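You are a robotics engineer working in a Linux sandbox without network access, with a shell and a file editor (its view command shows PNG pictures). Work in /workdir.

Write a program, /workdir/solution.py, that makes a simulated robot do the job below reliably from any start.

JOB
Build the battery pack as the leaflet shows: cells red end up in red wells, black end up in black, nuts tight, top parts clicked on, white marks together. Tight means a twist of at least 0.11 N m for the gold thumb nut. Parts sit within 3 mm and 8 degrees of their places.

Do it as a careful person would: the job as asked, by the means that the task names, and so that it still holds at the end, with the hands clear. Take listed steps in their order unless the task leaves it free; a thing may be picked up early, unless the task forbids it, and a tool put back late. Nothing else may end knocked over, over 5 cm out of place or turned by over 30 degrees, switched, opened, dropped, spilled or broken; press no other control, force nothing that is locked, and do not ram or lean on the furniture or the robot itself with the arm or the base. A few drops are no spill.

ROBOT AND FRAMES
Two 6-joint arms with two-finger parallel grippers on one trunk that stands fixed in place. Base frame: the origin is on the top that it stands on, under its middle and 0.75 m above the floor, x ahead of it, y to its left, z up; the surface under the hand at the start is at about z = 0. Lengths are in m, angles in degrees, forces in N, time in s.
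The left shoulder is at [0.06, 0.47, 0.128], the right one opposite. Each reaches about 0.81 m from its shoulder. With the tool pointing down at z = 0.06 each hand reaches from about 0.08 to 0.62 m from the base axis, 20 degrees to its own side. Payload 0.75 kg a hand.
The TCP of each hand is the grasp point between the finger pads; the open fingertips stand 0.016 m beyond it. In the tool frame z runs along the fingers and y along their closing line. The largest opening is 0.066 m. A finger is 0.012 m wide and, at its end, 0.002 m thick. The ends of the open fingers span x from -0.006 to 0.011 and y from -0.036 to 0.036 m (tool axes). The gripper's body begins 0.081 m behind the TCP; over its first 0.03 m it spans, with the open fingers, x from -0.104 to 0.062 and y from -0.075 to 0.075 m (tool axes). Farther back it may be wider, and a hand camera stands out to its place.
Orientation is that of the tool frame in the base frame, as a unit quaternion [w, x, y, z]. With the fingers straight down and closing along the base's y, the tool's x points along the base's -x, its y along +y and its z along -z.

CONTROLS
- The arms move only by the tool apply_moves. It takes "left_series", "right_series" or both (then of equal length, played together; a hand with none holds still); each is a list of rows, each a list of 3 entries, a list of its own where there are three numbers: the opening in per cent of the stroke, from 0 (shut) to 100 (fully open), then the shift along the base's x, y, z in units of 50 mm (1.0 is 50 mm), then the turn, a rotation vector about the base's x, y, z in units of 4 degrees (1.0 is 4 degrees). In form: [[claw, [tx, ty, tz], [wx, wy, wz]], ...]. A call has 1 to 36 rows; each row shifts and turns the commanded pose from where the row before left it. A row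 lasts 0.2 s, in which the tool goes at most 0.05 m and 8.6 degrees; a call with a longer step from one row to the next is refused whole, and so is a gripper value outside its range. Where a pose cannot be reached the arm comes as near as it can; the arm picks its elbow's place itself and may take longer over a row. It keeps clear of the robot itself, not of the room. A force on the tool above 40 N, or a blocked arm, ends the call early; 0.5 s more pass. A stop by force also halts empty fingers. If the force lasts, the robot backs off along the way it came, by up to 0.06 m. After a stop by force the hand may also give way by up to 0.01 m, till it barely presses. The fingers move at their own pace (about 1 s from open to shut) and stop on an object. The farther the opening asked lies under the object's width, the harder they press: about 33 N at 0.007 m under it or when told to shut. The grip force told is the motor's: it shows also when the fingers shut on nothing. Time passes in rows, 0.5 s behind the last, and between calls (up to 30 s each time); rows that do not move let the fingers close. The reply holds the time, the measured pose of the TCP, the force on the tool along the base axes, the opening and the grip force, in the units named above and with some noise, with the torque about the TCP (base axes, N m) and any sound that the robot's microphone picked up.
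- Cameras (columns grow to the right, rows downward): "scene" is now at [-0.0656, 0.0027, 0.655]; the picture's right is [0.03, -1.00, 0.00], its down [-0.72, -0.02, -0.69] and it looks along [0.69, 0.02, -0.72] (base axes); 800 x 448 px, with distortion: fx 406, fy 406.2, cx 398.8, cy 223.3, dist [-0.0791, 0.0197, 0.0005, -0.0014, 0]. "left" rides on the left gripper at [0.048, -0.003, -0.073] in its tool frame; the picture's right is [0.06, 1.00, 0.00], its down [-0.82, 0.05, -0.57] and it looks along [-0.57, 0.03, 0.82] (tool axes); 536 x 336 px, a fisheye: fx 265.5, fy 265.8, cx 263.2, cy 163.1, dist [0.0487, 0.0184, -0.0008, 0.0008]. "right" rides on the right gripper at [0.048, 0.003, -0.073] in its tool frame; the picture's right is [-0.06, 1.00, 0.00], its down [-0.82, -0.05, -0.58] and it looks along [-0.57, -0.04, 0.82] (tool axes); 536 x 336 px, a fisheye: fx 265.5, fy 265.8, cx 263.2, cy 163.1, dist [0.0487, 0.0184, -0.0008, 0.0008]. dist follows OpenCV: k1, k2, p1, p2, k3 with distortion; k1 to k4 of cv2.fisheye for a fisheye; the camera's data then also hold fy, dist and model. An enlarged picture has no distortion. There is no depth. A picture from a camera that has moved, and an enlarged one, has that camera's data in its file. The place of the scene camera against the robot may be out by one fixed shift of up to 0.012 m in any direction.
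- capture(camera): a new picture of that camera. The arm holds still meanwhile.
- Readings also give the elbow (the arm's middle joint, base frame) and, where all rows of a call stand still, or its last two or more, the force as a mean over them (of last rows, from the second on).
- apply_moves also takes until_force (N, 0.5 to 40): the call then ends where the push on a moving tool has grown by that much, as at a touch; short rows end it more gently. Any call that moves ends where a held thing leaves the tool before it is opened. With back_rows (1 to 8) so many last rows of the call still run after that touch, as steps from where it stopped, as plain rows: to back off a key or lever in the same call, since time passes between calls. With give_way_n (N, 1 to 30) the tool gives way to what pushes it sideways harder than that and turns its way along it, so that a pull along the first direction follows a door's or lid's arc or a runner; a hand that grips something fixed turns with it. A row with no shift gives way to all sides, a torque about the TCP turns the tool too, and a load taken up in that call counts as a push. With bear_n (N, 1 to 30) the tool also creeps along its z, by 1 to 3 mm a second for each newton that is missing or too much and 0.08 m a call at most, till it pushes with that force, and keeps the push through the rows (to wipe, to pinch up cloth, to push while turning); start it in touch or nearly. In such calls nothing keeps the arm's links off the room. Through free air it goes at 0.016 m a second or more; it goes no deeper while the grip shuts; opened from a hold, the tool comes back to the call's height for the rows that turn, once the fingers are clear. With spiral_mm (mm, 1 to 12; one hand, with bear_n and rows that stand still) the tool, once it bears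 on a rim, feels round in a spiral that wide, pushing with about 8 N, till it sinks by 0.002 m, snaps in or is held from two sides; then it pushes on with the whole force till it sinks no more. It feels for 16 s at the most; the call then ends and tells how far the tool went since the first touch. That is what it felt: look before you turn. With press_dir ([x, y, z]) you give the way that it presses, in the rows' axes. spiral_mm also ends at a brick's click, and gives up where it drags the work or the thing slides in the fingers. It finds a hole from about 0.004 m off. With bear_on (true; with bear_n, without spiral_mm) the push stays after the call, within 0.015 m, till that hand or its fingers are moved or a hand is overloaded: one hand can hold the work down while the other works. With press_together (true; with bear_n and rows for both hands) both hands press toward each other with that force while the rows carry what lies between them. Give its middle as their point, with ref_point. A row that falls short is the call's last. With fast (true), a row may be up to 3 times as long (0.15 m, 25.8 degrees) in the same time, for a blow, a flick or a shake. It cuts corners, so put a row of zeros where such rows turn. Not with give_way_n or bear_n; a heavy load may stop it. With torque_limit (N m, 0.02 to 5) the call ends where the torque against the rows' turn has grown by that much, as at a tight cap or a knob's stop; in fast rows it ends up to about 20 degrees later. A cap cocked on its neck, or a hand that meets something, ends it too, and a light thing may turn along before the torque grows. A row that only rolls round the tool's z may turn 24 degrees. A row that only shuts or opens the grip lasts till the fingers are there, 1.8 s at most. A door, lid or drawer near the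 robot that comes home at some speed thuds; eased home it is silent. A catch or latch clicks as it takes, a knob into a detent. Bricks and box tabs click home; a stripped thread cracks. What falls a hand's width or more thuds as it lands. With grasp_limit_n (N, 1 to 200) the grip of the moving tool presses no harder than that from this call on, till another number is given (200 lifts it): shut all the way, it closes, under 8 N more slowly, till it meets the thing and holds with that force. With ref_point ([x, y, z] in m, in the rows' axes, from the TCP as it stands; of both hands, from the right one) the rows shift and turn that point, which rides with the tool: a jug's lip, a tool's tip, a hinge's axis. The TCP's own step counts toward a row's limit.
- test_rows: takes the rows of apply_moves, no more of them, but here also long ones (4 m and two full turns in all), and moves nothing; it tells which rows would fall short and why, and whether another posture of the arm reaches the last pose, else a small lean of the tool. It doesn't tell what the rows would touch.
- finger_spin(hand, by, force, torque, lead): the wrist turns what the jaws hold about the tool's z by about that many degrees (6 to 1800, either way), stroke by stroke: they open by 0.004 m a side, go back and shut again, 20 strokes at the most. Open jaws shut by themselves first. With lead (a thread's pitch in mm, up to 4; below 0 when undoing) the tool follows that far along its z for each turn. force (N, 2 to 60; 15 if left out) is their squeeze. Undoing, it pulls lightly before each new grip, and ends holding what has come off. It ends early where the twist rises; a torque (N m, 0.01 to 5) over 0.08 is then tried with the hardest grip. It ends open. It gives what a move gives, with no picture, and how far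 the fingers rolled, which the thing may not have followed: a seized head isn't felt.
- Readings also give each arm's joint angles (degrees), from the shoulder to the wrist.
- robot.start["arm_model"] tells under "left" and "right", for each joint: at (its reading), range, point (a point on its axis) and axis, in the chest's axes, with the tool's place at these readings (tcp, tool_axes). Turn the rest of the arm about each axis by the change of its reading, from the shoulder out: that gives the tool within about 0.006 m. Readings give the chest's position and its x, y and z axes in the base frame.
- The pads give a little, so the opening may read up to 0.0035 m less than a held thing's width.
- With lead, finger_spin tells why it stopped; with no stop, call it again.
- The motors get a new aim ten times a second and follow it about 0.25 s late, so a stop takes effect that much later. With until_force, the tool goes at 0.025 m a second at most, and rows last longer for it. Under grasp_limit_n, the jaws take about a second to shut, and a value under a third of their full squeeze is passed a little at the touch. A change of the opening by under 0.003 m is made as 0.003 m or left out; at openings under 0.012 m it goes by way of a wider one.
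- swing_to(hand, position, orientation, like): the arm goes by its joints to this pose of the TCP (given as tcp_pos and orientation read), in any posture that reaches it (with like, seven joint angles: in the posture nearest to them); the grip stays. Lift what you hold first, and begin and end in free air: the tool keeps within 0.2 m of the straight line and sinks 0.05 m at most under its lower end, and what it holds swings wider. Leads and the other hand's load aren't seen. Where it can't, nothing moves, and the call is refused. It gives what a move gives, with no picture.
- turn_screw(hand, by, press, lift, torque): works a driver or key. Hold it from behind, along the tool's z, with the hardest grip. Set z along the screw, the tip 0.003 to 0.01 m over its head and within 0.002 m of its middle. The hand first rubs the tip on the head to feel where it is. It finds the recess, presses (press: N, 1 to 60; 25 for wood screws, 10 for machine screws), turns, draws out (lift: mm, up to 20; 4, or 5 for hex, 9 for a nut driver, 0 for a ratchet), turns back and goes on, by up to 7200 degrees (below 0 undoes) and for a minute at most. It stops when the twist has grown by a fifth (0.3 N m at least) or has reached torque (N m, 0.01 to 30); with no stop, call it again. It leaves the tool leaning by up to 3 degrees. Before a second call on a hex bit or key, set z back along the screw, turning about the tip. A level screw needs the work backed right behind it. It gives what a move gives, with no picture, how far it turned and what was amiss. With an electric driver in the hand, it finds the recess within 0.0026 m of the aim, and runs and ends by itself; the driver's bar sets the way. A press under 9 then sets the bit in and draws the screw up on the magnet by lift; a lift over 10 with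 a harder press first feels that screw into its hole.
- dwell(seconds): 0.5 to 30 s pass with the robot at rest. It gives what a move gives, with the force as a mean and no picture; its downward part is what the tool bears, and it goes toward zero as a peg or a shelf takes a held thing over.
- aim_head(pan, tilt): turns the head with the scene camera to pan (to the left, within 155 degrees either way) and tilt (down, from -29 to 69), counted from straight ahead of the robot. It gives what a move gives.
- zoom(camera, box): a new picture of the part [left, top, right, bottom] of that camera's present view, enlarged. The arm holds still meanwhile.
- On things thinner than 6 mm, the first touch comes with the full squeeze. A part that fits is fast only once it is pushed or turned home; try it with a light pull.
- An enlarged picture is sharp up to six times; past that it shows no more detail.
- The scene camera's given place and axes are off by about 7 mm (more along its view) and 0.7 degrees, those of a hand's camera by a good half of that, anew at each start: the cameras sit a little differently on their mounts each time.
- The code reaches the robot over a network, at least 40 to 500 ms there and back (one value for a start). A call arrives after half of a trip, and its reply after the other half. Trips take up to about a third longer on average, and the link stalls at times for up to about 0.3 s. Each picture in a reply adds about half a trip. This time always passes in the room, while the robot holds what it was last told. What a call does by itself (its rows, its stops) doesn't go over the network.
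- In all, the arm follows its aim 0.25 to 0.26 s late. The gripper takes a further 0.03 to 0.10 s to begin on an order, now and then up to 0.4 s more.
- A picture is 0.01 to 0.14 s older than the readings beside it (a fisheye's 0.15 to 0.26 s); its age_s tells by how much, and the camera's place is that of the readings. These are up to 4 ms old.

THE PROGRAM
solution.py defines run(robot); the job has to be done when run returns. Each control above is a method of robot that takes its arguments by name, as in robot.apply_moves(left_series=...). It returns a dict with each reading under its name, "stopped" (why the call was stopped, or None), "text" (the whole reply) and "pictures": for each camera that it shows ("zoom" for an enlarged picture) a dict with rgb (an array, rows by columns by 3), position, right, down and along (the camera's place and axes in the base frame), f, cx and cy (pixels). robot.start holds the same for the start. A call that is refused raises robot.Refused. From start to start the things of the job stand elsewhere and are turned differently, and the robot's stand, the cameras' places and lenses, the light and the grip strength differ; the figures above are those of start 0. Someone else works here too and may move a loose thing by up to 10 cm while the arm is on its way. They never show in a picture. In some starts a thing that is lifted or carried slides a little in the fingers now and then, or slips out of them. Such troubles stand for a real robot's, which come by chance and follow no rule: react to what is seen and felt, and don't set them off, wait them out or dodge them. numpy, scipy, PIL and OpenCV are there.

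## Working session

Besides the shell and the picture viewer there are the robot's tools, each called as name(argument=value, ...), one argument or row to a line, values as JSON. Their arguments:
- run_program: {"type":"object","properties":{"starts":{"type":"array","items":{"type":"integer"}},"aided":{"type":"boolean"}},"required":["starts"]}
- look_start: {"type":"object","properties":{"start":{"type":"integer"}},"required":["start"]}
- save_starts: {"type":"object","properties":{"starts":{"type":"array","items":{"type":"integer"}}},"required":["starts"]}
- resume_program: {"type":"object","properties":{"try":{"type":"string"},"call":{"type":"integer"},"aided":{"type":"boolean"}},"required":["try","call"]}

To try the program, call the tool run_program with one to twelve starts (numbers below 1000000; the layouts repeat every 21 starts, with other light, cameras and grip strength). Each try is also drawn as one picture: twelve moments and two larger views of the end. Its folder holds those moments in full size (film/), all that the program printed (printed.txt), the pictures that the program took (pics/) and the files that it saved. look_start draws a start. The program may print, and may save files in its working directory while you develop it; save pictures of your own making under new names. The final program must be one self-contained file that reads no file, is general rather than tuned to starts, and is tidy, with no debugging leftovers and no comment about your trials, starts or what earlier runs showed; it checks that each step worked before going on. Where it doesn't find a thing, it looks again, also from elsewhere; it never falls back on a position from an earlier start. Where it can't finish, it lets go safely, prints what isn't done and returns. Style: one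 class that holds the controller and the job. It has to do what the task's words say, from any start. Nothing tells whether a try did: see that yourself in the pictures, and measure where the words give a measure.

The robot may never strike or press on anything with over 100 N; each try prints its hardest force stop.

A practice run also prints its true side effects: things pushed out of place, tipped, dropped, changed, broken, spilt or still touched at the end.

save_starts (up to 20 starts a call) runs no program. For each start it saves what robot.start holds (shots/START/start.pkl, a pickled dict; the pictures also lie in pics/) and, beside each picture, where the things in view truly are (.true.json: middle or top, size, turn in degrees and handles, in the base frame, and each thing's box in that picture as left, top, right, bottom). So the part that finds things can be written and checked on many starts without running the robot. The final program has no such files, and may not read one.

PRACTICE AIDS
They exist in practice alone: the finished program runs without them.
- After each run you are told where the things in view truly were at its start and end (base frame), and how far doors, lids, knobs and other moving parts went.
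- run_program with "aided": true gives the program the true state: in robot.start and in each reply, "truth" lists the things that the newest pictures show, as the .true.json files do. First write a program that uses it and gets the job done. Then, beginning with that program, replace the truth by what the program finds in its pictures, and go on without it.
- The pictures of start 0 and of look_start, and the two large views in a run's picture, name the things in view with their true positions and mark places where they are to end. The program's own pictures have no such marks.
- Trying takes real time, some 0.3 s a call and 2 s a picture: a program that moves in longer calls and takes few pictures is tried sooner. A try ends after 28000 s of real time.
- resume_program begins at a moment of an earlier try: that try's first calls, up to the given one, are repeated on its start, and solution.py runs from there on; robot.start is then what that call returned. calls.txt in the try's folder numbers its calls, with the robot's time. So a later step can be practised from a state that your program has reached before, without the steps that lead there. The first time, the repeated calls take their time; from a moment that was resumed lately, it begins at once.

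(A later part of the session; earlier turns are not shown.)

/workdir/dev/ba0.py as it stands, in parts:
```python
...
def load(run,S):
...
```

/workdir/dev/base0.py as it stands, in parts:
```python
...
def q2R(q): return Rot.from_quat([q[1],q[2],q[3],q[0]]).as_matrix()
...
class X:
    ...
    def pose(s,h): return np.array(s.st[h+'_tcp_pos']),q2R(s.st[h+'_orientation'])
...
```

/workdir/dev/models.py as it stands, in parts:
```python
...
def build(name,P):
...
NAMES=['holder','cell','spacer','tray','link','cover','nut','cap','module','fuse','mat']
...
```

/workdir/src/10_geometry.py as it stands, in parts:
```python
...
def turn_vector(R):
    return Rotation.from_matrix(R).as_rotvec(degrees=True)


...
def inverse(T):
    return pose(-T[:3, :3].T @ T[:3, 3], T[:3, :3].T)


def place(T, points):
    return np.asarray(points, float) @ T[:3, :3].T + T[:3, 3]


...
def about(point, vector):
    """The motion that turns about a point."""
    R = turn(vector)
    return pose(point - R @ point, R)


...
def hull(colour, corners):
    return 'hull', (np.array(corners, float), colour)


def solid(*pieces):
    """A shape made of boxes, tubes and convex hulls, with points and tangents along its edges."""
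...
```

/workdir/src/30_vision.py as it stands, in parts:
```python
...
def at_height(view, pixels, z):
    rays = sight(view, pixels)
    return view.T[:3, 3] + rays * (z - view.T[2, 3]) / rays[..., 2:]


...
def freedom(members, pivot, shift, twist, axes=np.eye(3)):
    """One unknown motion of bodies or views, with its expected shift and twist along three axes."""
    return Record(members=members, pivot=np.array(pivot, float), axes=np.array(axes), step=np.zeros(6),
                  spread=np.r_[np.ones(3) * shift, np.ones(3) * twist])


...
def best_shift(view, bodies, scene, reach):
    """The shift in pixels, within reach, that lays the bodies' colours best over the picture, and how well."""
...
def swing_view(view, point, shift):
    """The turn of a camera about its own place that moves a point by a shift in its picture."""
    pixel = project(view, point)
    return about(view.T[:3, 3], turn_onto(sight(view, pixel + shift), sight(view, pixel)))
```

View /workdir/v/a.png

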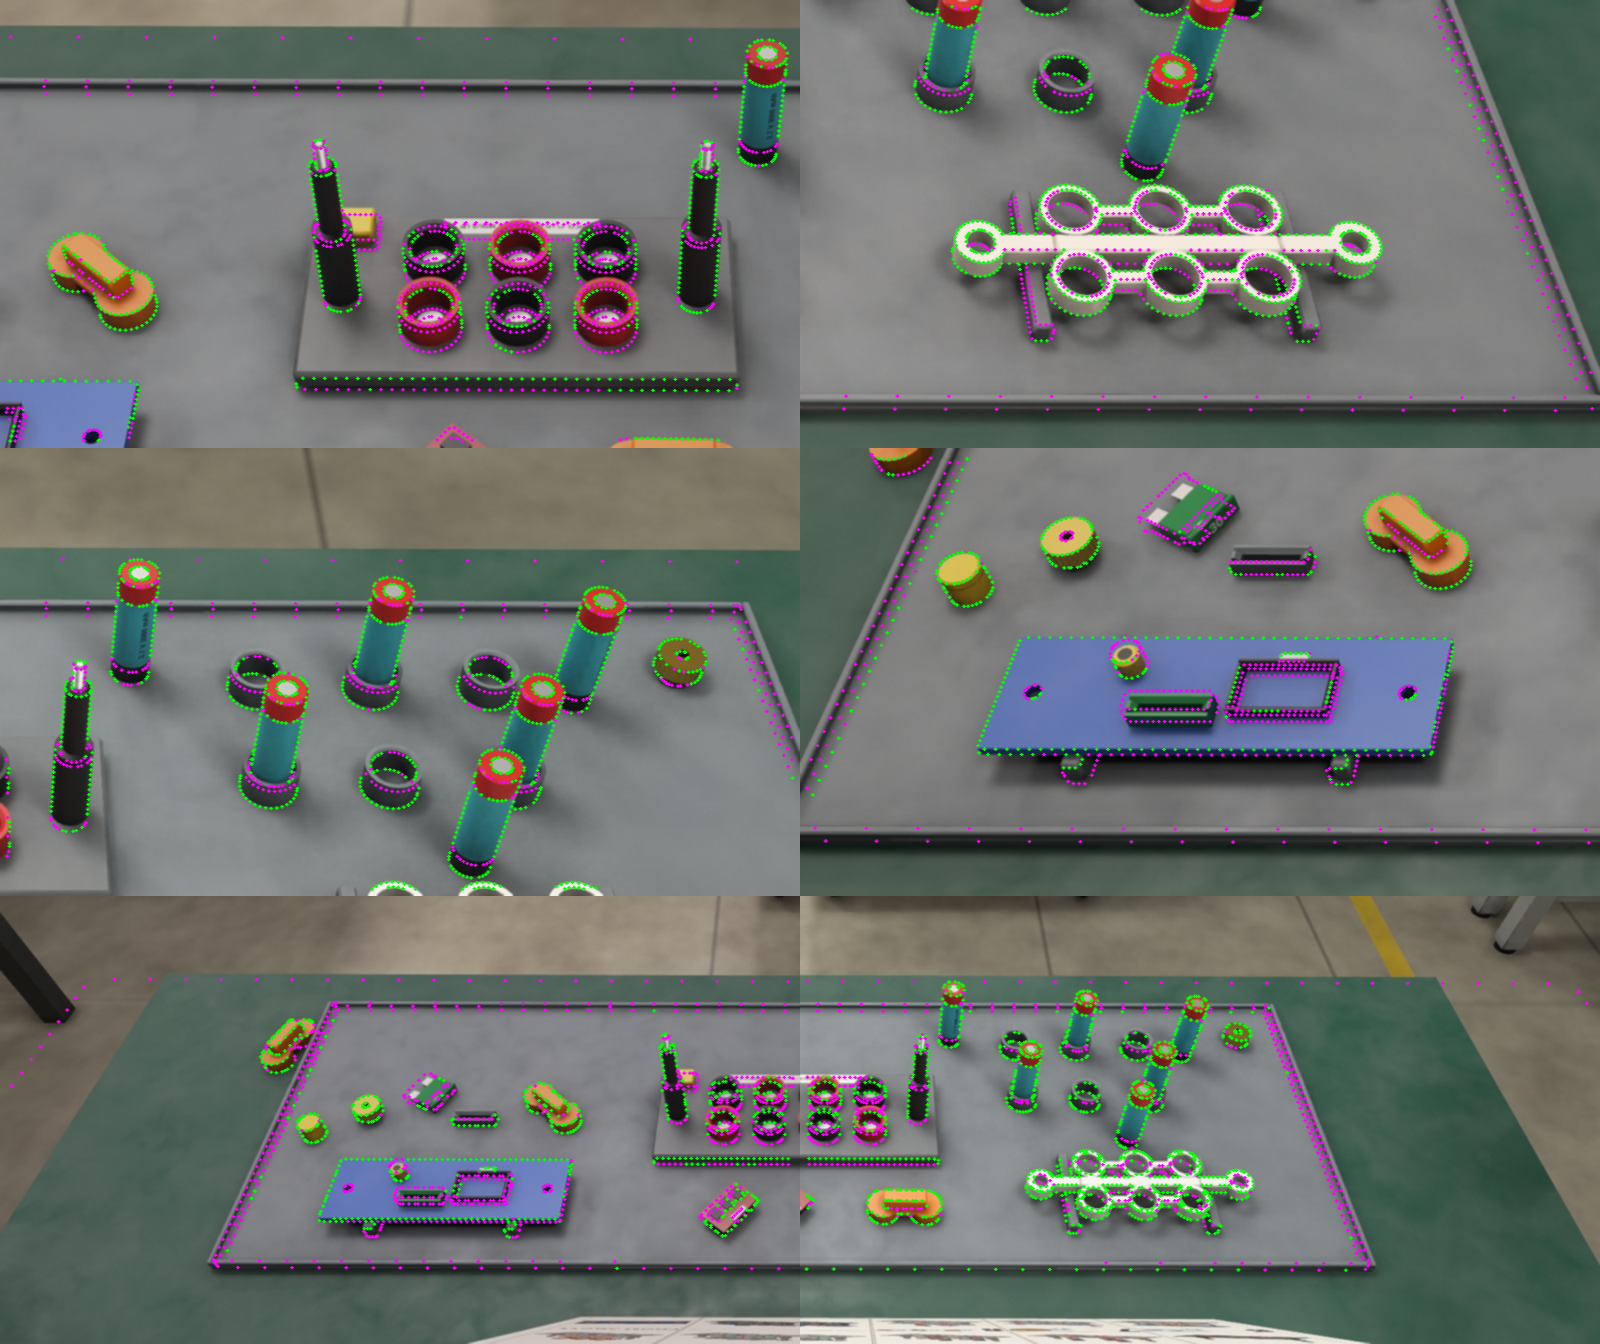

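```bash
cd /workdir/dev; cat > ba1.py <<'E'
from ba0 import *
FING=lambda o:solid(*[hull(BLACK,[(x,s*(o/2+y),z) for x,y,z in [(-7,-1,18),(8,-1,18),(-7,3,18),(8,3,18),(-24,0,-58),(32,0,-58),(-24,26,-58),(32,26,-58)]]) for s in (-1,1)])
from base0 import q2R
def tcp(st,h): return pose(np.array(st[h+'_tcp_pos'])*1000,q2R(st[h+'_orientation']))
def init(run,S):
    V,B=load(run,S)
    sv=[v for v in V if v.cam=='scene']
    s,q=best_shift(sv[0],[B[0]],B,80); M=swing_view(sv[0],B[0].T[:3,3],s)
    for v in sv: v.T=M@v.T
    fit([(v,b) for v in sv for b in B if b.name in('cell','cover','spacer')],B,[freedom(sv,B[0].T[:3,3],10,1)],(12,12,7,4))
    for b in B:
        if b.name in('fuse','module'):
            c=place(b.T,b.shape.middle); T0=b.T; res=[]
            for a in ((0,90,180,270) if b.name=='fuse' else (0,180)):
                b.T=about(c,a*Z)@T0
                q=fit([(v,b) for v in sv],B,[freedom([b],c,(2,2,.1),(.1,.1,5))]); q=np.array(q); res.append(((q[:,0]@q[:,1])/q[:,1].sum(),a,b.T))
            b.T=max(res,key=lambda r:r[0])[2]; print(b.name,[(round(r[0],2),r[1]) for r in res])
    keep=sv
    for v in V:
        if v.cam=='scene': v.fing=[];continue
        fg=Record(name='f',shape=FING(66),T=tcp(v.st,v.cam)); v.fing=[fg]
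        use=[b for b in B if b.name not in('mat',)]
        c=at_height(v,[268,300],10)
        near=[b for b in use if b.name!='tray' and norm(b.T[:3,3]-c)<130]
        for it in range(2):
            s,q=best_shift(v,near,B+[fg],150 if it==0 else 40); M=swing_view(v,c,s); v.T=M@v.T; fg.T=M@fg.T
        f=freedom([v,fg],fg.T[:3,3],8,3)
        q=np.array(fit([(v,b) for b in use],B+[fg],[f],(20,20,14,12,7,4,3))); v.q=q[:,0]@q[:,1]/q[:,1].sum()
        D=v.T@inverse(v.T0); p=tcp(v.st,v.cam)[:3,3]
        print(v.file[-12:-9],v.cam,v.tag[:8],'q %.2f'%v.q,'dp',place(D,p)-p,'rot',turn_vector(D[:3,:3]),'tool',tcp(v.st,v.cam)[:3,:3].T@turn_vector(D[:3,:3]))
        if v.q>0.3: keep.append(v)
    return keep,B
if __name__=='__main__':
    S={n:build(n,P) for n in NAMES}
    out=[]
    for r in (3,15,36,24):
        V,B=init(f'../runs/007_start{r}',S); out.append((V,B))
    pickle.dump(out,open('/tmp/ba.pkl','wb'))
E
time python3 ba1.py | cut -c1-130 | head -64
```

```text
module [(np.float64(0.81), 0), (np.float64(0.61), 180)]
fuse [(np.float64(0.26), 0), (np.float64(0.2), 90), (np.float64(0.76), 180), (np.float64(0.17), 270)]
021 left holder q 0.50 dp [ 4.0388  2.5313 -7.34  ] rot [ 2.3896 -0.317  -1.2798] tool [-1.0179  1.4779  2.0562]
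025 left holder q 0.58 dp [ 3.7262  3.8861 -0.5236] rot [3.1515 0.0577 0.1242] tool [-2.1897  2.2649 -0.1606]
031 left holder q 0.55 dp [-3.1518  1.5347 -6.4014] rot [ 2.5968  0.3218 -1.9105] tool [1.2296 2.6324 1.4336]
036 left holder q 0.50 dp [5.7286 2.0504 1.1473] rot [ 2.971  -1.3472 -0.0609] tool [-2.8397 -0.7987  1.3942]
041 left post q 0.59 dp [-2.0067  0.5391 -7.7023] rot [ 3.3105 -1.0324 -1.0848] tool [-2.1398  1.6167  2.4514]
046 left cover q 0.51 dp [1.2043 1.0995 4.5834] rot [ 4.3327  1.2372 -0.8726] tool [1.26   4.3421 0.7892]
051 left cover q 0.50 dp [4.8613 2.2604 5.7299] rot [ 3.36    1.5442 -1.0875] tool [-3.4879  1.5543  0.5249]
056 left cover q 0.44 dp [1.8389 5.051  0.5836] rot [ 2.9392 -1.2915 -0.8428] tool [-0.3368 -3.1849  0.8717]
061 left cell lin q 0.27 dp [-0.9405 -0.254   3.2556] rot [-2.4045  4.7305 -6.4145] tool [8.0425 0.313  2.1271]
066 left cell lin q 0.32 dp [-0.0557 -6.6125  7.4683] rot [ 5.7912 -0.5514 -0.6174] tool [-3.5034 -3.3389  3.2864]
071 left cell lin q 0.20 dp [-4.1807 -0.1669  8.8294] rot [ 1.0254 -1.2996 -0.3039] tool [-1.2748 -1.094   0.1043]
076 left green pl q 0.55 dp [-4.6787 -5.9336 -0.3399] rot [ 0.2637  1.8647 -2.6091] tool [2.725  1.1699 1.2489]
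081 left green pl q 0.46 dp [ 7.5169 -0.7398  8.6579] rot [ 2.3923 -0.4907 -0.429 ] tool [-1.2372 -1.612   1.4207]
086 left green pl q 0.65 dp [-0.82    2.2015  3.6865] rot [ 1.6435 -0.9673 -1.8925] tool [-2.0754 -0.652   1.5767]
091 left yellow d q 0.57 dp [-4.6875 -7.2331  2.6601] rot [ 1.0689  2.0083 -2.8083] tool [2.6175 1.9494 1.5526]
096 left yellow d q 0.44 dp [ 7.2021 -1.1714  6.9751] rot [ 4.1468 -0.4463 -0.5966] tool [-2.4001 -2.4271  2.4698]
101 left yellow d q 0.56 dp [1.7166 1.1966 3.9058] rot [ 1.7943  2.4792 -1.4571] tool [-1.5582  2.7669  1.1856]
106 left gold thu q 0.49 dp [-5.4019 -6.3879  0.8029] rot [ 0.677  1.634 -2.491] tool [2.3295 1.4213 1.3736]
111 left gold thu q 0.33 dp [7.0801 2.7454 7.4807] rot [ 2.1848 -0.7214 -2.3355] tool [ 0.1043 -1.7019  2.8001]
116 left gold thu q 0.51 dp [1.787  1.2757 3.3362] rot [ 2.3057  1.657  -1.199 ] tool [-2.1542  2.0457  0.821 ]
120 left balance  q 0.46 dp [ 0.5123  3.1761 -6.9902] rot [ 1.2124  0.9075 -3.5103] tool [2.185  1.5526 2.7259]
125 left balance  q 0.49 dp [-2.1969  3.3081 -7.0699] rot [ 0.8005  1.4357 -3.4353] tool [3.2542 0.5737 1.8934]
130 left balance  q 0.70 dp [ 6.1053  3.0483 -2.4804] rot [ 3.9494 -0.5689 -1.1332] tool [-4.1215  0.1318  0.4487]
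137 right spacer q 0.68 dp [4.0234 0.7969 1.1822] rot [-1.8908 -1.601  -2.1485] tool [ 1.5081 -1.6364  2.4087]
142 right spacer q 0.55 dp [1.8154 1.8276 1.5513] rot [-1.1307 -0.9992 -1.9053] tool [1.7451 0.4482 1.6312]
146 right spacer q 0.55 dp [-1.1607  1.1062 -0.7546] rot [-2.1043 -0.6824 -1.94  ] tool [0.8326 2.1403 1.8394]
151 right cells q 0.68 dp [1.3268 3.9644 3.1681] rot [-0.5453 -0.6957 -1.7914] tool [ 1.3921 -0.3662  1.385 ]
155 right holder q 0.44 dp [-1.9032  5.2495  2.3628] rot [ 1.0406 -0.4124 -0.9652] tool [ 0.2746 -1.0822  0.9685]
160 right holder q 0.45 dp [-3.8297  3.0081 -2.4724] rot [-1.8216  0.4714 -1.3053] tool [0.4935 1.7898 1.3407]
module [(np.float64(0.67), 0), (np.float64(0.32), 180)]
fuse [(np.float64(0.26), 0), (np.float64(0.26), 90), (np.float64(0.86), 180), (np.float64(0.19), 270)]
020 left holder q 0.66 dp [-4.2057  3.6484 -4.8912] rot [ 0.1679 -1.9199 -1.3976] tool [-0.5819 -1.2137  1.9636]
025 left holder q 0.66 dp [-2.8521  2.4209  3.9673] rot [ 0.5627 -0.7621 -1.0174] tool [-0.9471 -0.133   1.0089]
029 left holder q 0.60 dp [ 0.1844  3.4666 -2.4704] rot [ 0.3244 -1.3354 -1.2859] tool [-0.5274  0.3592  1.7706]
034 left holder q 0.69 dp [-5.4261  1.8204 -4.594 ] rot [-0.0219 -1.9324 -1.4436] tool [ 0.3175 -1.8944  1.459 ]
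039 left post q 0.56 dp [-4.4783  3.1474 -3.8284] rot [ 0.7946 -2.0335 -1.4126] tool [-1.0436 -0.8503  2.2248]
044 left cover q 0.61 dp [2.74   0.9895 4.714 ] rot [ 1.6305  0.0759 -1.5531] tool [0.0844 1.6589 1.5223]
049 left cover q 0.53 dp [-2.445  -1.7953  2.7175] rot [ 1.1765 -0.5357 -1.2982] tool [-1.3754 -0.5261  1.09  ]
054 left cover q 0.49 dp [-3.5368  3.9873  5.9108] rot [-2.0598 -1.1102 -2.0049] tool [2.0176 1.2392 1.972 ]
059 left cell lin q 0.37 dp [-10.6267   1.0223  -4.0027] rot [ 3.474  -9.4293 -1.3787] tool [-7.2792 -1.584   6.8838]
064 left cell lin q 0.28 dp [ 1.6559 -0.2307 -5.5042] rot [ 1.2176 -0.9612 -0.8427] tool [ 0.0124 -1.4349  1.0284]
069 left cell lin q 0.45 dp [-4.7961 -1.1982  0.1217] rot [ 2.7205 -3.9765 -2.7993] tool [-3.4666 -3.7186  2.2812]
074 left green pl q 0.42 dp [-2.1435  4.268  -0.0896] rot [ 1.4705 -0.5324 -1.8306] tool [0.1608 1.0249 2.1727]
079 left green pl q 0.34 dp [-4.0578  0.7922  0.2408] rot [-1.7124 -1.5027 -2.5152] tool [ 3.342  -0.2576  0.5304]
084 left green pl q 0.51 dp [1.2866 2.8956 4.1723] rot [-1.0895  2.9594 -1.7034] tool [1.2391 2.794  1.8721]
089 left yellow d q 0.54 dp [-2.6708  2.9509 -1.933 ] rot [ 0.9072 -0.6544 -1.2787] tool [-0.0044  0.4573  1.6362]
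094 left yellow d q 0.43 dp [-3.5031 -1.3788  0.6922] rot [-1.1631 -0.2098 -1.5803] tool [1.8344 0.5168 0.5119]
099 left yellow d q 0.71 dp [-2.08    1.3038  2.1252] rot [ 0.4498  0.3048 -1.7543] tool [-0.5921  0.3369  1.7056]
104 left gold thu q 0.56 dp [-3.5535  3.3124 -1.8052] rot [ 0.97   -0.8882 -1.3471] tool [-0.1405  0.3973  1.8349]
109 left gold thu q 0.42 dp [ 0.893  -2.138   4.0662] rot [-1.303   2.7507 -0.6508] tool [0.0363 3.0392 0.6709]
113 left gold thu q 0.20 dp [0.9999 2.6434 1.0489] rot [-0.7702  2.329   3.4049] tool [ 1.3465  2.2478 -3.2779]
118 left balance  q 0.50 dp [-7.9971  6.1871  2.1694] rot [ 2.9679 -2.45    0.7842] tool [-3.3828  1.1469  1.6332]
126 right spacer q 0.68 dp [  4.4266   1.9145 -10.4353] rot [-0.875  -1.3747  2.4549] tool [ 1.2498 -1.3642 -2.2933]
130 right spacer q 0.52 dp [ 2.0219  7.6629 -7.781 ] rot [-1.5441 -1.9227  2.4724] tool [ 1.9582  0.4094 -2.8622]
135 right spacer q 0.56 dp [ -3.6575   7.2073 -10.7022] rot [-1.1059 -1.9519  2.301 ] tool [ 1.0593  1.4825 -2.6472]
140 right cells q 0.57 dp [ 5.666   8.3006 -5.1863] rot [-1.8384 -1.5023  2.3627] tool [ 1.3751 -0.3284 -3.0365]
144 right holder q 0.55 dp [-2.2265  9.7744 -4.0845] rot [-1.0295 -2.7771  1.9893] tool [ 1.129  -0.9598 -3.2456]
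149 right holder q 0.57 dp [-4.6213  7.9475 -9.3761] rot [-1.0942 -2.5765  1.6964] tool [ 0.8701  1.1474 -2.9394]
module [(np.float64(0.69), 0), (np.float64(0.34), 180)]
fuse [(np.float64(0.27), 0), (np.float64(0.23), 90), (np.float64(0.87), 180), (np.float64(0.2), 270)]
020 left holder q 0.63 dp [-7.3638  3.6039 -2.5112] rot [ 0.1612 -1.9073 -0.9596] tool [-0.7694 -1.2257  1.5781]
024 left holder q 0.67 dp [-4.8118  1.7354  6.7604] rot [ 0.4983 -0.8988 -0.6808] tool [-0.9903 -0.2774  0.6798]
real	0m51.513s
user	0m50.163s
sys	0m1.497s
```

```bash
cd /workdir; ls; ls src dev runs v | head -150; wc -l src/* dev/*.py
```

```text
dev
mont.py
pics
runs
shots
solution.py
src
start0
tr.py
v
dev:
a1.py
a2.py
a3.py
ba0.py
ba1.py
base0.py
e1.py
e2.py
e3.py
kin0.py
models.py

runs:
002_start1
003_start0
004_start0
005_start0
006_start0
006_start1
007_start15
007_start24
007_start3
007_start36

src:
10_geometry.py
30_vision.py

v:
a.png
b.png
l
m0.png
m12.png
m18.png
m6.png
  217 src/10_geometry.py
  203 src/30_vision.py
   13 dev/a1.py
   10 dev/a2.py
   28 dev/a3.py
   33 dev/ba0.py
   38 dev/ba1.py
   51 dev/base0.py
   22 dev/e1.py
   16 dev/e2.py
   33 dev/e3.py
   27 dev/kin0.py
   46 dev/models.py
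  737 total
```

```bash
cd /workdir; cat src/10_geometry.py src/30_vision.py
```

```text
"""Builds the six-cell battery pack with two arms, guided by models of the parts fitted to the pictures.

Lengths are in mm and angles in degrees; a pose is a 4 x 4 matrix.
"""
import itertools
from types import SimpleNamespace as Record

import cv2
import numpy as np
from scipy.spatial import ConvexHull
from scipy.spatial.transform import Rotation

norm = np.linalg.norm
X, Y, Z = np.eye(3)


# ---------------------------------------------------------------- geometry

def unit(v):
    return v / (norm(v, axis=-1, keepdims=True) + 1e-12)


def turn(vector):
    """The rotation matrix of a rotation vector in degrees."""
    return cv2.Rodrigues(np.radians(np.asarray(vector, float)))[0]


def turn_vector(R):
    return Rotation.from_matrix(R).as_rotvec(degrees=True)


def pose(p=(0, 0, 0), R=None):
    T = np.eye(4)
    T[:3, 3] = p
    if R is not None:
        T[:3, :3] = R
    return T


def inverse(T):
    return pose(-T[:3, :3].T @ T[:3, 3], T[:3, :3].T)


def place(T, points):
    return np.asarray(points, float) @ T[:3, :3].T + T[:3, 3]


def shifted(T, by):
    return pose(by) @ T


def about(point, vector):
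    """The motion that turns about a point."""
    R = turn(vector)
    return pose(point - R @ point, R)


def angle(a, b):
    return np.degrees(np.arccos(np.clip(unit(a) @ unit(b), -1, 1)))


def wrap(degrees, period=360):
    return (degrees + period / 2) % period - period / 2


def heading(v):
    return np.degrees(np.arctan2(v[1], v[0]))


def turn_onto(a, b):
    """The rotation vector that takes direction a to direction b."""
    return unit(np.cross(a, b)) * angle(a, b)


def between(A, B, share):
    w = turn_vector(B[:3, :3] @ A[:3, :3].T)
    return pose(A[:3, 3] + share * (B[:3, 3] - A[:3, 3]), turn(share * w) @ A[:3, :3])


def apart(A, B):
    """The distance and the angle between two poses."""
    return norm(A[:3, 3] - B[:3, 3]), norm(turn_vector(A[:3, :3] @ B[:3, :3].T))


def tool(azimuth, lean):
    """A tool orientation whose fingers close level and lean from straight down toward an azimuth."""
    return turn(azimuth * Z) @ turn(-lean * Y) @ np.diag([-1.0, 1, -1])


def ramp(value, low, high):
    return np.clip((value - low) / (high - low), 0, 1)


# ---------------------------------------------------------------- solids

RED, ORANGE, YELLOW, GREEN, TEAL, BLUE, BLACK, GREY, WHITE, STEEL, MAT, ANY = range(12)
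BRIGHTNESS = np.array([1, 1, 1, 1, 1, 1, 0.25, 1, 2.2, 1, 1, 1])


def box(colour, x, y, z, half_x, half_y):
    """A box about x, y that spans the pair of heights z."""
    return 'box', (x - half_x, y - half_y, z[0], x + half_x, y + half_y, z[1], colour)


def tube(colour, x, y, z, radius, bore=0):
    """An upright cylinder or tube about x, y that spans the pair of heights z."""
    return 'tube', (x, y, z[0], z[1], radius, bore, colour)


def hull(colour, corners):
    return 'hull', (np.array(corners, float), colour)


def solid(*pieces):
    """A shape made of boxes, tubes and convex hulls, with points and tangents along its edges."""
    shape = Record(boxes=np.array([p for k, p in pieces if k == 'box'], float).reshape(-1, 7),
                   tubes=np.array([p for k, p in pieces if k == 'tube'], float).reshape(-1, 7), hulls=[])
    lines, points, tangents = [], [], []
    for b in shape.boxes:
        corners = np.array(list(itertools.product(*zip(b[:3], b[3:6]))))
        lines += [corners[[i, i | bit]] for i in range(8) for bit in (1, 2, 4) if not i & bit]
    for corners, colour in (p for k, p in pieces if k == 'hull'):
        faces = ConvexHull(corners)
        shape.hulls.append((np.unique(faces.equations.round(6), axis=0), colour))
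        lines += [corners[list(pair)] for pair in
                  sorted({pair for face in faces.simplices for pair in itertools.combinations(sorted(face), 2)})]
    for a, b in lines:
        n = int(np.clip(norm(b - a) / 2.37, 2, 40))
        points.append(a + np.outer((np.arange(n) + 0.7) / (n + 0.4), b - a))
        tangents.append(np.tile(unit(b - a), (n, 1)))
    a = np.linspace(0, 2 * np.pi, 32, endpoint=False)
    for x, y, low, high, radius, bore, _ in shape.tubes:
        for r, z in itertools.product((radius, bore) if bore else (radius,), (low, high)):
            points.append(np.c_[x + r * np.cos(a), y + r * np.sin(a), z + 0 * a])
            tangents.append(np.c_[-np.sin(a), np.cos(a), 0 * a])
    shape.points, shape.tangents = np.vstack(points), np.vstack(tangents)
    shape.low, shape.high = shape.points.min(0), shape.points.max(0)
    shape.middle, shape.radius = (shape.low + shape.high) / 2, norm(shape.high - shape.low) / 2
    return shape


def outline(shape, eye):
    """The shape's edge points and tangents, with the flanks of its cylinders as seen from the eye."""
    points, tangents = [shape.points], [shape.tangents]
    share = np.linspace(0.08, 0.92, 12)
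    for x, y, low, high, radius, _, _ in shape.tubes:
        distance = np.hypot(eye[0] - x, eye[1] - y)
        if distance > radius and high - low > 2:
            for side in (-1, 1):
                a = np.arctan2(eye[1] - y, eye[0] - x) + side * np.arccos(radius / distance)
                foot = [x + 1.002 * radius * np.cos(a), y + 1.002 * radius * np.sin(a), low]
                points.append(foot + np.outer(share * (high - low), Z))
                tangents.append(np.tile(Z, (len(share), 1)))
    return np.vstack(points), np.vstack(tangents)


def cast_shape(shape, eye, rays):
    """Depth, colour and normal where rays from the eye first meet the shape, all in its own frame."""
    rays = np.where(np.abs(rays) < 1e-9, 1e-9, rays)
    depth, colour, normal = np.full(len(rays), np.inf), np.full(len(rays), ANY), np.zeros(rays.shape)
    rows = np.arange(len(rays))

    def take(t, colours, normals_of):
        k = t.argmin(1)
        hit = t[rows, k] < depth
        depth[hit], colour[hit] = t[rows, k][hit], colours[k[hit]]
        normal[hit] = normals_of(rows[hit], k[hit])

    if len(shape.boxes):
        a, b = ((shape.boxes[:, i:i + 3] - eye) / rays[:, None] for i in (0, 3))
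        enter, leave = np.minimum(a, b), np.maximum(a, b).min(2)
        first = enter.max(2)
        take(np.where((first < leave) & (first > 0), first, np.inf), shape.boxes[:, 6],
             lambda i, k: -np.sign(rays[i]) * np.eye(3)[enter[i, k].argmax(1)])
    if len(shape.tubes):
        t = shape.tubes
        off = eye[:2] - t[:, :2]
        flat = (rays[:, :2] ** 2).sum(1)[:, None]
        nearest = -(rays[:, :2] @ off.T) / flat
        miss = (off ** 2).sum(1) - nearest ** 2 * flat
        outer, inner = (np.sqrt(np.maximum(t[:, i] ** 2 - miss, 0) / flat) for i in (4, 5))
        a, b = ((t[:, i] - eye[2]) / rays[:, 2:] for i in (2, 3))
        cap = np.minimum(a, b)
        first, leave = np.maximum(cap, nearest - outer), np.minimum(np.maximum(a, b), nearest + outer)
        in_bore = np.abs(first - nearest) < inner
        first = np.where(in_bore, nearest + inner, first)

        def tube_normals(i, k):
            wall = unit(off[k] + first[i, k, None] * rays[i, :2]) * np.where(in_bore[i, k], -1, 1)[:, None]
            return np.where((first[i, k] == cap[i, k])[:, None], -np.sign(rays[i]) * Z, np.c_[wall, 0 * i])

        take(np.where((first < leave) & (first > 0), first, np.inf), t[:, 6], tube_normals)
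    for planes, paint in shape.hulls:
        slope = rays @ planes[:, :3].T
        cross = -(planes[:, :3] @ eye + planes[:, 3]) / np.where(slope == 0, 1e-12, slope)
        enter = np.where(slope < 0, cross, -np.inf)
        first, leave = enter.max(1), np.where(slope < 0, np.inf, cross).min(1)
        take(np.where((first < leave) & (first > 0), first, np.inf)[:, None], np.array([paint]),
             lambda i, k: planes[enter[i].argmax(1), :3])
    return depth, colour, normal


def cast(bodies, eye, rays):
    """Depth, colour, normal and index of the body that each unit ray from the eye meets first."""
    depth, colour = np.full(len(rays), np.inf), np.full(len(rays), ANY)
    normal, which = np.zeros(rays.shape), np.full(len(rays), -1)
    for index, body in enumerate(bodies):
        to_middle = place(body.T, body.shape.middle) - eye
        near = np.flatnonzero(to_middle @ to_middle - (rays @ to_middle) ** 2 < body.shape.radius ** 2)
        if len(near):
            d, c, n = cast_shape(body.shape, place(inverse(body.T), eye), rays[near] @ body.T[:3, :3])
            front = d < depth[near]
            i = near[front]
            depth[i], colour[i], normal[i], which[i] = d[front], c[front], n[front] @ body.T[:3, :3].T, index
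    return depth, colour, normal, which


# ---------------------------------------------------------------- vision

def make_view(picture, T):
    """A pinhole picture taken from camera pose T, balanced so that the tray comes out mid grey."""
    rgb = picture['rgb'].astype(np.float32)
    few = rgb[::4, ::4].reshape(-1, 3)
    value = few.max(1)
    grey = few[(value - few.min(1) < 0.17 * value) & (value > 62) & (value < 215)]
    if len(grey) > 0.03 * len(few):
        rgb *= 128 / np.median(grey, axis=0)
    return Record(rgb=cv2.GaussianBlur(rgb, (0, 0), 0.7), T=T, f=picture['f'],
                  centre=np.array([picture['cx'], picture['cy']]), size=np.array(rgb.shape[1::-1]))


def project(view, points):
    p = place(inverse(view.T), points)
    return view.centre + view.f * p[..., :2] / np.maximum(p[..., 2:], 1)


def sight(view, pixels):
    """The unit rays through pixels."""
    p = (np.asarray(pixels, float) - view.centre) / view.f
    return unit(np.concatenate([p, np.ones_like(p[..., :1])], -1)) @ view.T[:3, :3].T


def at_height(view, pixels, z):
    rays = sight(view, pixels)
    return view.T[:3, 3] + rays * (z - view.T[2, 3]) / rays[..., 2:]


def in_frame(view, pixels, margin=3):
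    return ((pixels > margin) & (pixels < view.size - 1 - margin)).all(-1)


def colour_shares(rgb):
    """How well each pixel of a float image fits each colour class, from 0 to 1, along a new last axis."""
    hue, saturation, value = cv2.split(cv2.cvtColor(rgb, cv2.COLOR_RGB2HSV))
    lit = ramp(saturation * value, 8, 22)

    def vivid(middle, width, least):
        return (ramp(np.abs(wrap(hue - middle)), width + 7, width) * ramp(saturation, least - 0.12, least + 0.05) * lit)

    plain = 1 - ramp(saturation, 0.2, 0.38) * lit
    shares = [vivid(357, 11, 0.33), vivid(24, 8, 0.38), vivid(49, 9, 0.42), vivid(130, 14, 0.52),
              vivid(187, 12, 0.45), vivid(226, 14, 0.35), plain * ramp(value, 115, 70),
              plain * ramp(value, 20, 45) * ramp(value, 225, 180), plain * ramp(value, 85, 165), plain,
              vivid(150, 18, 0.18), np.ones_like(hue)]
    return np.stack(shares, -1)


def visible_edges(view, body, scene):
    """The body's edge points that the view should show, with what it should show to either side of them."""
    eye = view.T[:3, 3]
    local, tangents = outline(body.shape, place(inverse(body.T), eye))
    points = place(body.T, local)
    pixels = project(view, points)
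    index = np.flatnonzero(in_frame(view, pixels, 6) & ((points - eye) @ view.T[:3, 2] > 25))
    distance = norm(points[index] - eye, axis=1)
    index = index[cast(scene, eye, unit(points[index] - eye))[0] > distance - 0.5]
    along = unit(project(view, points[index] + 0.1 * tangents[index] @ body.T[:3, :3].T) - pixels[index])
    across = along[:, ::-1] * [1, -1]
    slot = np.c_[pixels[index] // 5, np.abs(along[:, 0]) > 0.7]
    single = np.unique(slot, axis=0, return_index=True)[1]
    index, across = index[single], across[single]
    sides = [cast(scene, eye, sight(view, pixels[index] + s * across)) for s in (-2, 2)]
    colours = np.array([side[1] for side in sides])
    shade = np.array([BRIGHTNESS[side[1]] * (0.5 + 0.5 * np.maximum(side[2][:, 2], 0)) for side in sides])
    alike = (sides[0][2] * sides[1][2]).sum(1) > 0.7
    keep = (colours[0] != colours[1]) | ~alike & (np.abs(shade[0] - shade[1]) > 0.15 * shade.max(0))
    plain = np.isin(colours, (BLACK, GREY, WHITE)).all(0) | (colours[0] == colours[1])
    contrast = np.log(shade[1] / shade[0])
    rise = np.where(plain & (np.abs(contrast) > 0.3), np.sign(contrast), 0)
    return Record(index=index[keep], local=local[index[keep]], across=across[keep], colours=colours[:, keep],
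                  rise=rise[keep])


def edge_scores(view, pixels, edges, reach):
    """How much the picture looks like each expected edge, at each whole step across it within reach."""
    steps = np.arange(-reach - 4, reach + 5)
    along = edges.across[:, ::-1] * [1, -1]
    grid = pixels[:, None] + steps[:, None] * edges.across[:, None]
    profile = sum(cv2.remap(view.rgb, (grid + s * along[:, None]).astype(np.float32), None, cv2.INTER_LINEAR,
                            borderMode=cv2.BORDER_REPLICATE) for s in (-1.3, 0, 1.3)) / 3
    change = (profile[:, 2:] - profile[:, :-2]) / 2
    slope = norm(change, axis=2)
    shares = colour_shares(profile)
    rows = np.arange(len(pixels))
    before, after = shares[rows, 1:-7, edges.colours[0]], shares[rows, 7:-1, edges.colours[1]]
    swapped = shares[rows, 1:-7, edges.colours[1]] * shares[rows, 7:-1, edges.colours[0]]
    differ = ((edges.colours[0] != edges.colours[1]) & (edges.rise == 0))[:, None]
    inner = slope[:, 3:-3]
    score = inner / (inner + 6) * ramp(inner, 1.2, 2.5) * (0.12 + 0.88 * before) * (0.12 + 0.88 * after)
    score *= np.where(differ, 1 - 0.7 * swapped, 1) * (change[:, 3:-3].sum(2) * edges.rise[:, None] >= 0)
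    return score, slope[:, 2:-2]


def find_edges(view, body, edges, reach):
    """Where the expected edges lie in the picture, and how sure each of them is."""
    pixels = project(view, place(body.T, edges.local))
    score, slope = edge_scores(view, pixels, edges, reach)
    steps = np.arange(-reach, reach + 1)
    score = score * (slope[:, 1:-1] >= np.maximum(slope[:, :-2], slope[:, 2:]))
    best = (score * np.exp(-0.4 * (steps / reach) ** 2)).argmax(1)
    rows = np.arange(len(best))
    a, b, c = (slope[rows, best + k] for k in range(3))
    offset = steps[best] + np.clip(0.5 * (a - c) / np.minimum(a - 2 * b + c, -1e-6), -0.5, 0.5)
    sure = score[rows, best]
    return pixels + offset[:, None] * edges.across, np.where(sure > 0.06, sure, 0)


def freedom(members, pivot, shift, twist, axes=np.eye(3)):
    """One unknown motion of bodies or views, with its expected shift and twist along three axes."""
    return Record(members=members, pivot=np.array(pivot, float), axes=np.array(axes), step=np.zeros(6),
                  spread=np.r_[np.ones(3) * shift, np.ones(3) * twist])


def among(thing, things):
    return any(thing is other for other in things)


def fit(pairs, scene, freedoms, reaches=(12, 7, 4, 3)):
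    """Moves the freedoms till the edges of each (view, body) pair lie on those of the picture.

    Returns, for each pair, the share of its expected edges that were found, and their number.
    """
    prior = np.diag(np.concatenate([f.spread for f in freedoms]) ** -2.0)
    quality = []
    for reach in reaches:
        found = []
        for view, body in pairs:
            edges = visible_edges(view, body, scene)
            found.append((edges, *find_edges(view, body, edges, reach)) if len(edges.index) else None)
        for tolerance in (0.6 * reach, 0.4 * reach, 0.25 * reach, 0.25 * reach):
            H, g = prior.copy(), -prior @ np.concatenate([f.step for f in freedoms])
            quality = []
            for (view, body), match in zip(pairs, found):
                if match is None:
                    quality.append((0.0, 0))
                    continue
                edges, pixels, sure = match
                points = place(body.T, edges.local)
                error = ((pixels - project(view, points)) * edges.across).sum(1)
                seen = place(inverse(view.T), points)
                pull = np.c_[edges.across, -(edges.across * seen[:, :2]).sum(1) / seen[:, 2]]
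                pull = (pull * view.f / seen[:, 2:]) @ view.T[:3, :3].T
                J = np.hstack([(among(body, f.members) - among(view, f.members))
                               * np.c_[pull @ f.axes, np.radians(np.cross(points - f.pivot, pull) @ f.axes)]
                               for f in freedoms])
                weight = sure / (1 + (error / tolerance) ** 2) ** 2
                weight *= 60 / (60 + weight.sum()) * 4 / max(tolerance, 1)
                H += J.T @ (weight[:, None] * J)
                g += J.T @ (weight * error)
                quality.append((float(np.mean((sure > 0.15) & (np.abs(error) < 1.6))), len(error)))
            covariance = np.linalg.inv(H)
            for k, (f, step) in enumerate(zip(freedoms, (covariance @ g).reshape(-1, 6))):
                motion = shifted(about(f.pivot, f.axes @ step[3:]), f.axes @ step[:3])
                for member in f.members:
                    member.T = motion @ member.T
                f.step = f.step + step
                f.pivot = f.pivot + f.axes @ step[:3]
                f.doubt = np.sqrt(np.diag(covariance)[6 * k:6 * k + 6])
    return quality


def best_shift(view, bodies, scene, reach):
    """The shift in pixels, within reach, that lays the bodies' colours best over the picture, and how well."""
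    pixels = project(view, np.vstack([place(b.T, b.shape.points) for b in bodies]))
    low, high = np.maximum(pixels.min(0) - 14, 0), np.minimum(pixels.max(0) + 14, view.size - 1)
    if (high - low < 12).any():
        return np.zeros(2), 0.0
    cell = int(np.clip(np.sqrt(np.prod(high - low)) / 55, 2, 5))
    shares = colour_shares(cv2.resize(view.rgb, None, fx=1 / cell, fy=1 / cell, interpolation=cv2.INTER_AREA))
    low, high = (low // cell).astype(int), np.minimum(high // cell, np.array(shares.shape[1::-1]) - 1).astype(int)
    grid = np.stack(np.meshgrid(*map(np.arange, low, high + 1)), -1)
    _, colour, _, which = cast(scene, view.T[:3, 3], sight(view, (grid.reshape(-1, 2) + 0.5) * cell - 0.5))
    colour, which = colour.reshape(grid.shape[:2]), which.reshape(grid.shape[:2])
    own = np.isin(which, [i for i, b in enumerate(scene) if among(b, bodies)])
    span = int(reach // cell) + 1
    total, area = np.zeros((2 * span + 1,) * 2, np.float32), 0
    for paint in (RED, ORANGE, YELLOW, GREEN, TEAL, BLUE, BLACK, WHITE):
        mask = (own & (colour == paint)).astype(np.float32)
        if mask.sum() > 3:
            rim = cv2.dilate(mask, np.ones((7, 7))) * (colour != paint) * (own | (colour != BLACK))
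            worth = (0.4 if paint in (BLACK, WHITE) else 1) / np.sqrt(mask.sum())
            padded = np.pad(shares[..., paint].astype(np.float32), span)
            window = padded[low[1]:high[1] + 2 * span + 1, low[0]:high[0] + 2 * span + 1]
            kernel = mask - rim * min(1, 0.8 * mask.sum() / (rim.sum() + 1))
            total += worth * cv2.matchTemplate(window, kernel.astype(np.float32), cv2.TM_CCORR)
            area += worth * mask.sum()
    if not area:
        return np.zeros(2), 0.0
    offsets = np.stack(np.meshgrid(*[np.arange(-span, span + 1)] * 2), -1) * cell
    total = total / area * (1 - 0.15 * (offsets ** 2).sum(-1) / reach ** 2)
    best = np.unravel_index(total.argmax(), total.shape)
    return offsets[best].astype(float), float(total[best])


def swing_view(view, point, shift):
    """The turn of a camera about its own place that moves a point by a shift in its picture."""
    pixel = project(view, point)
    return about(view.T[:3, 3], turn_onto(sight(view, pixel + shift), sight(view, pixel)))
```

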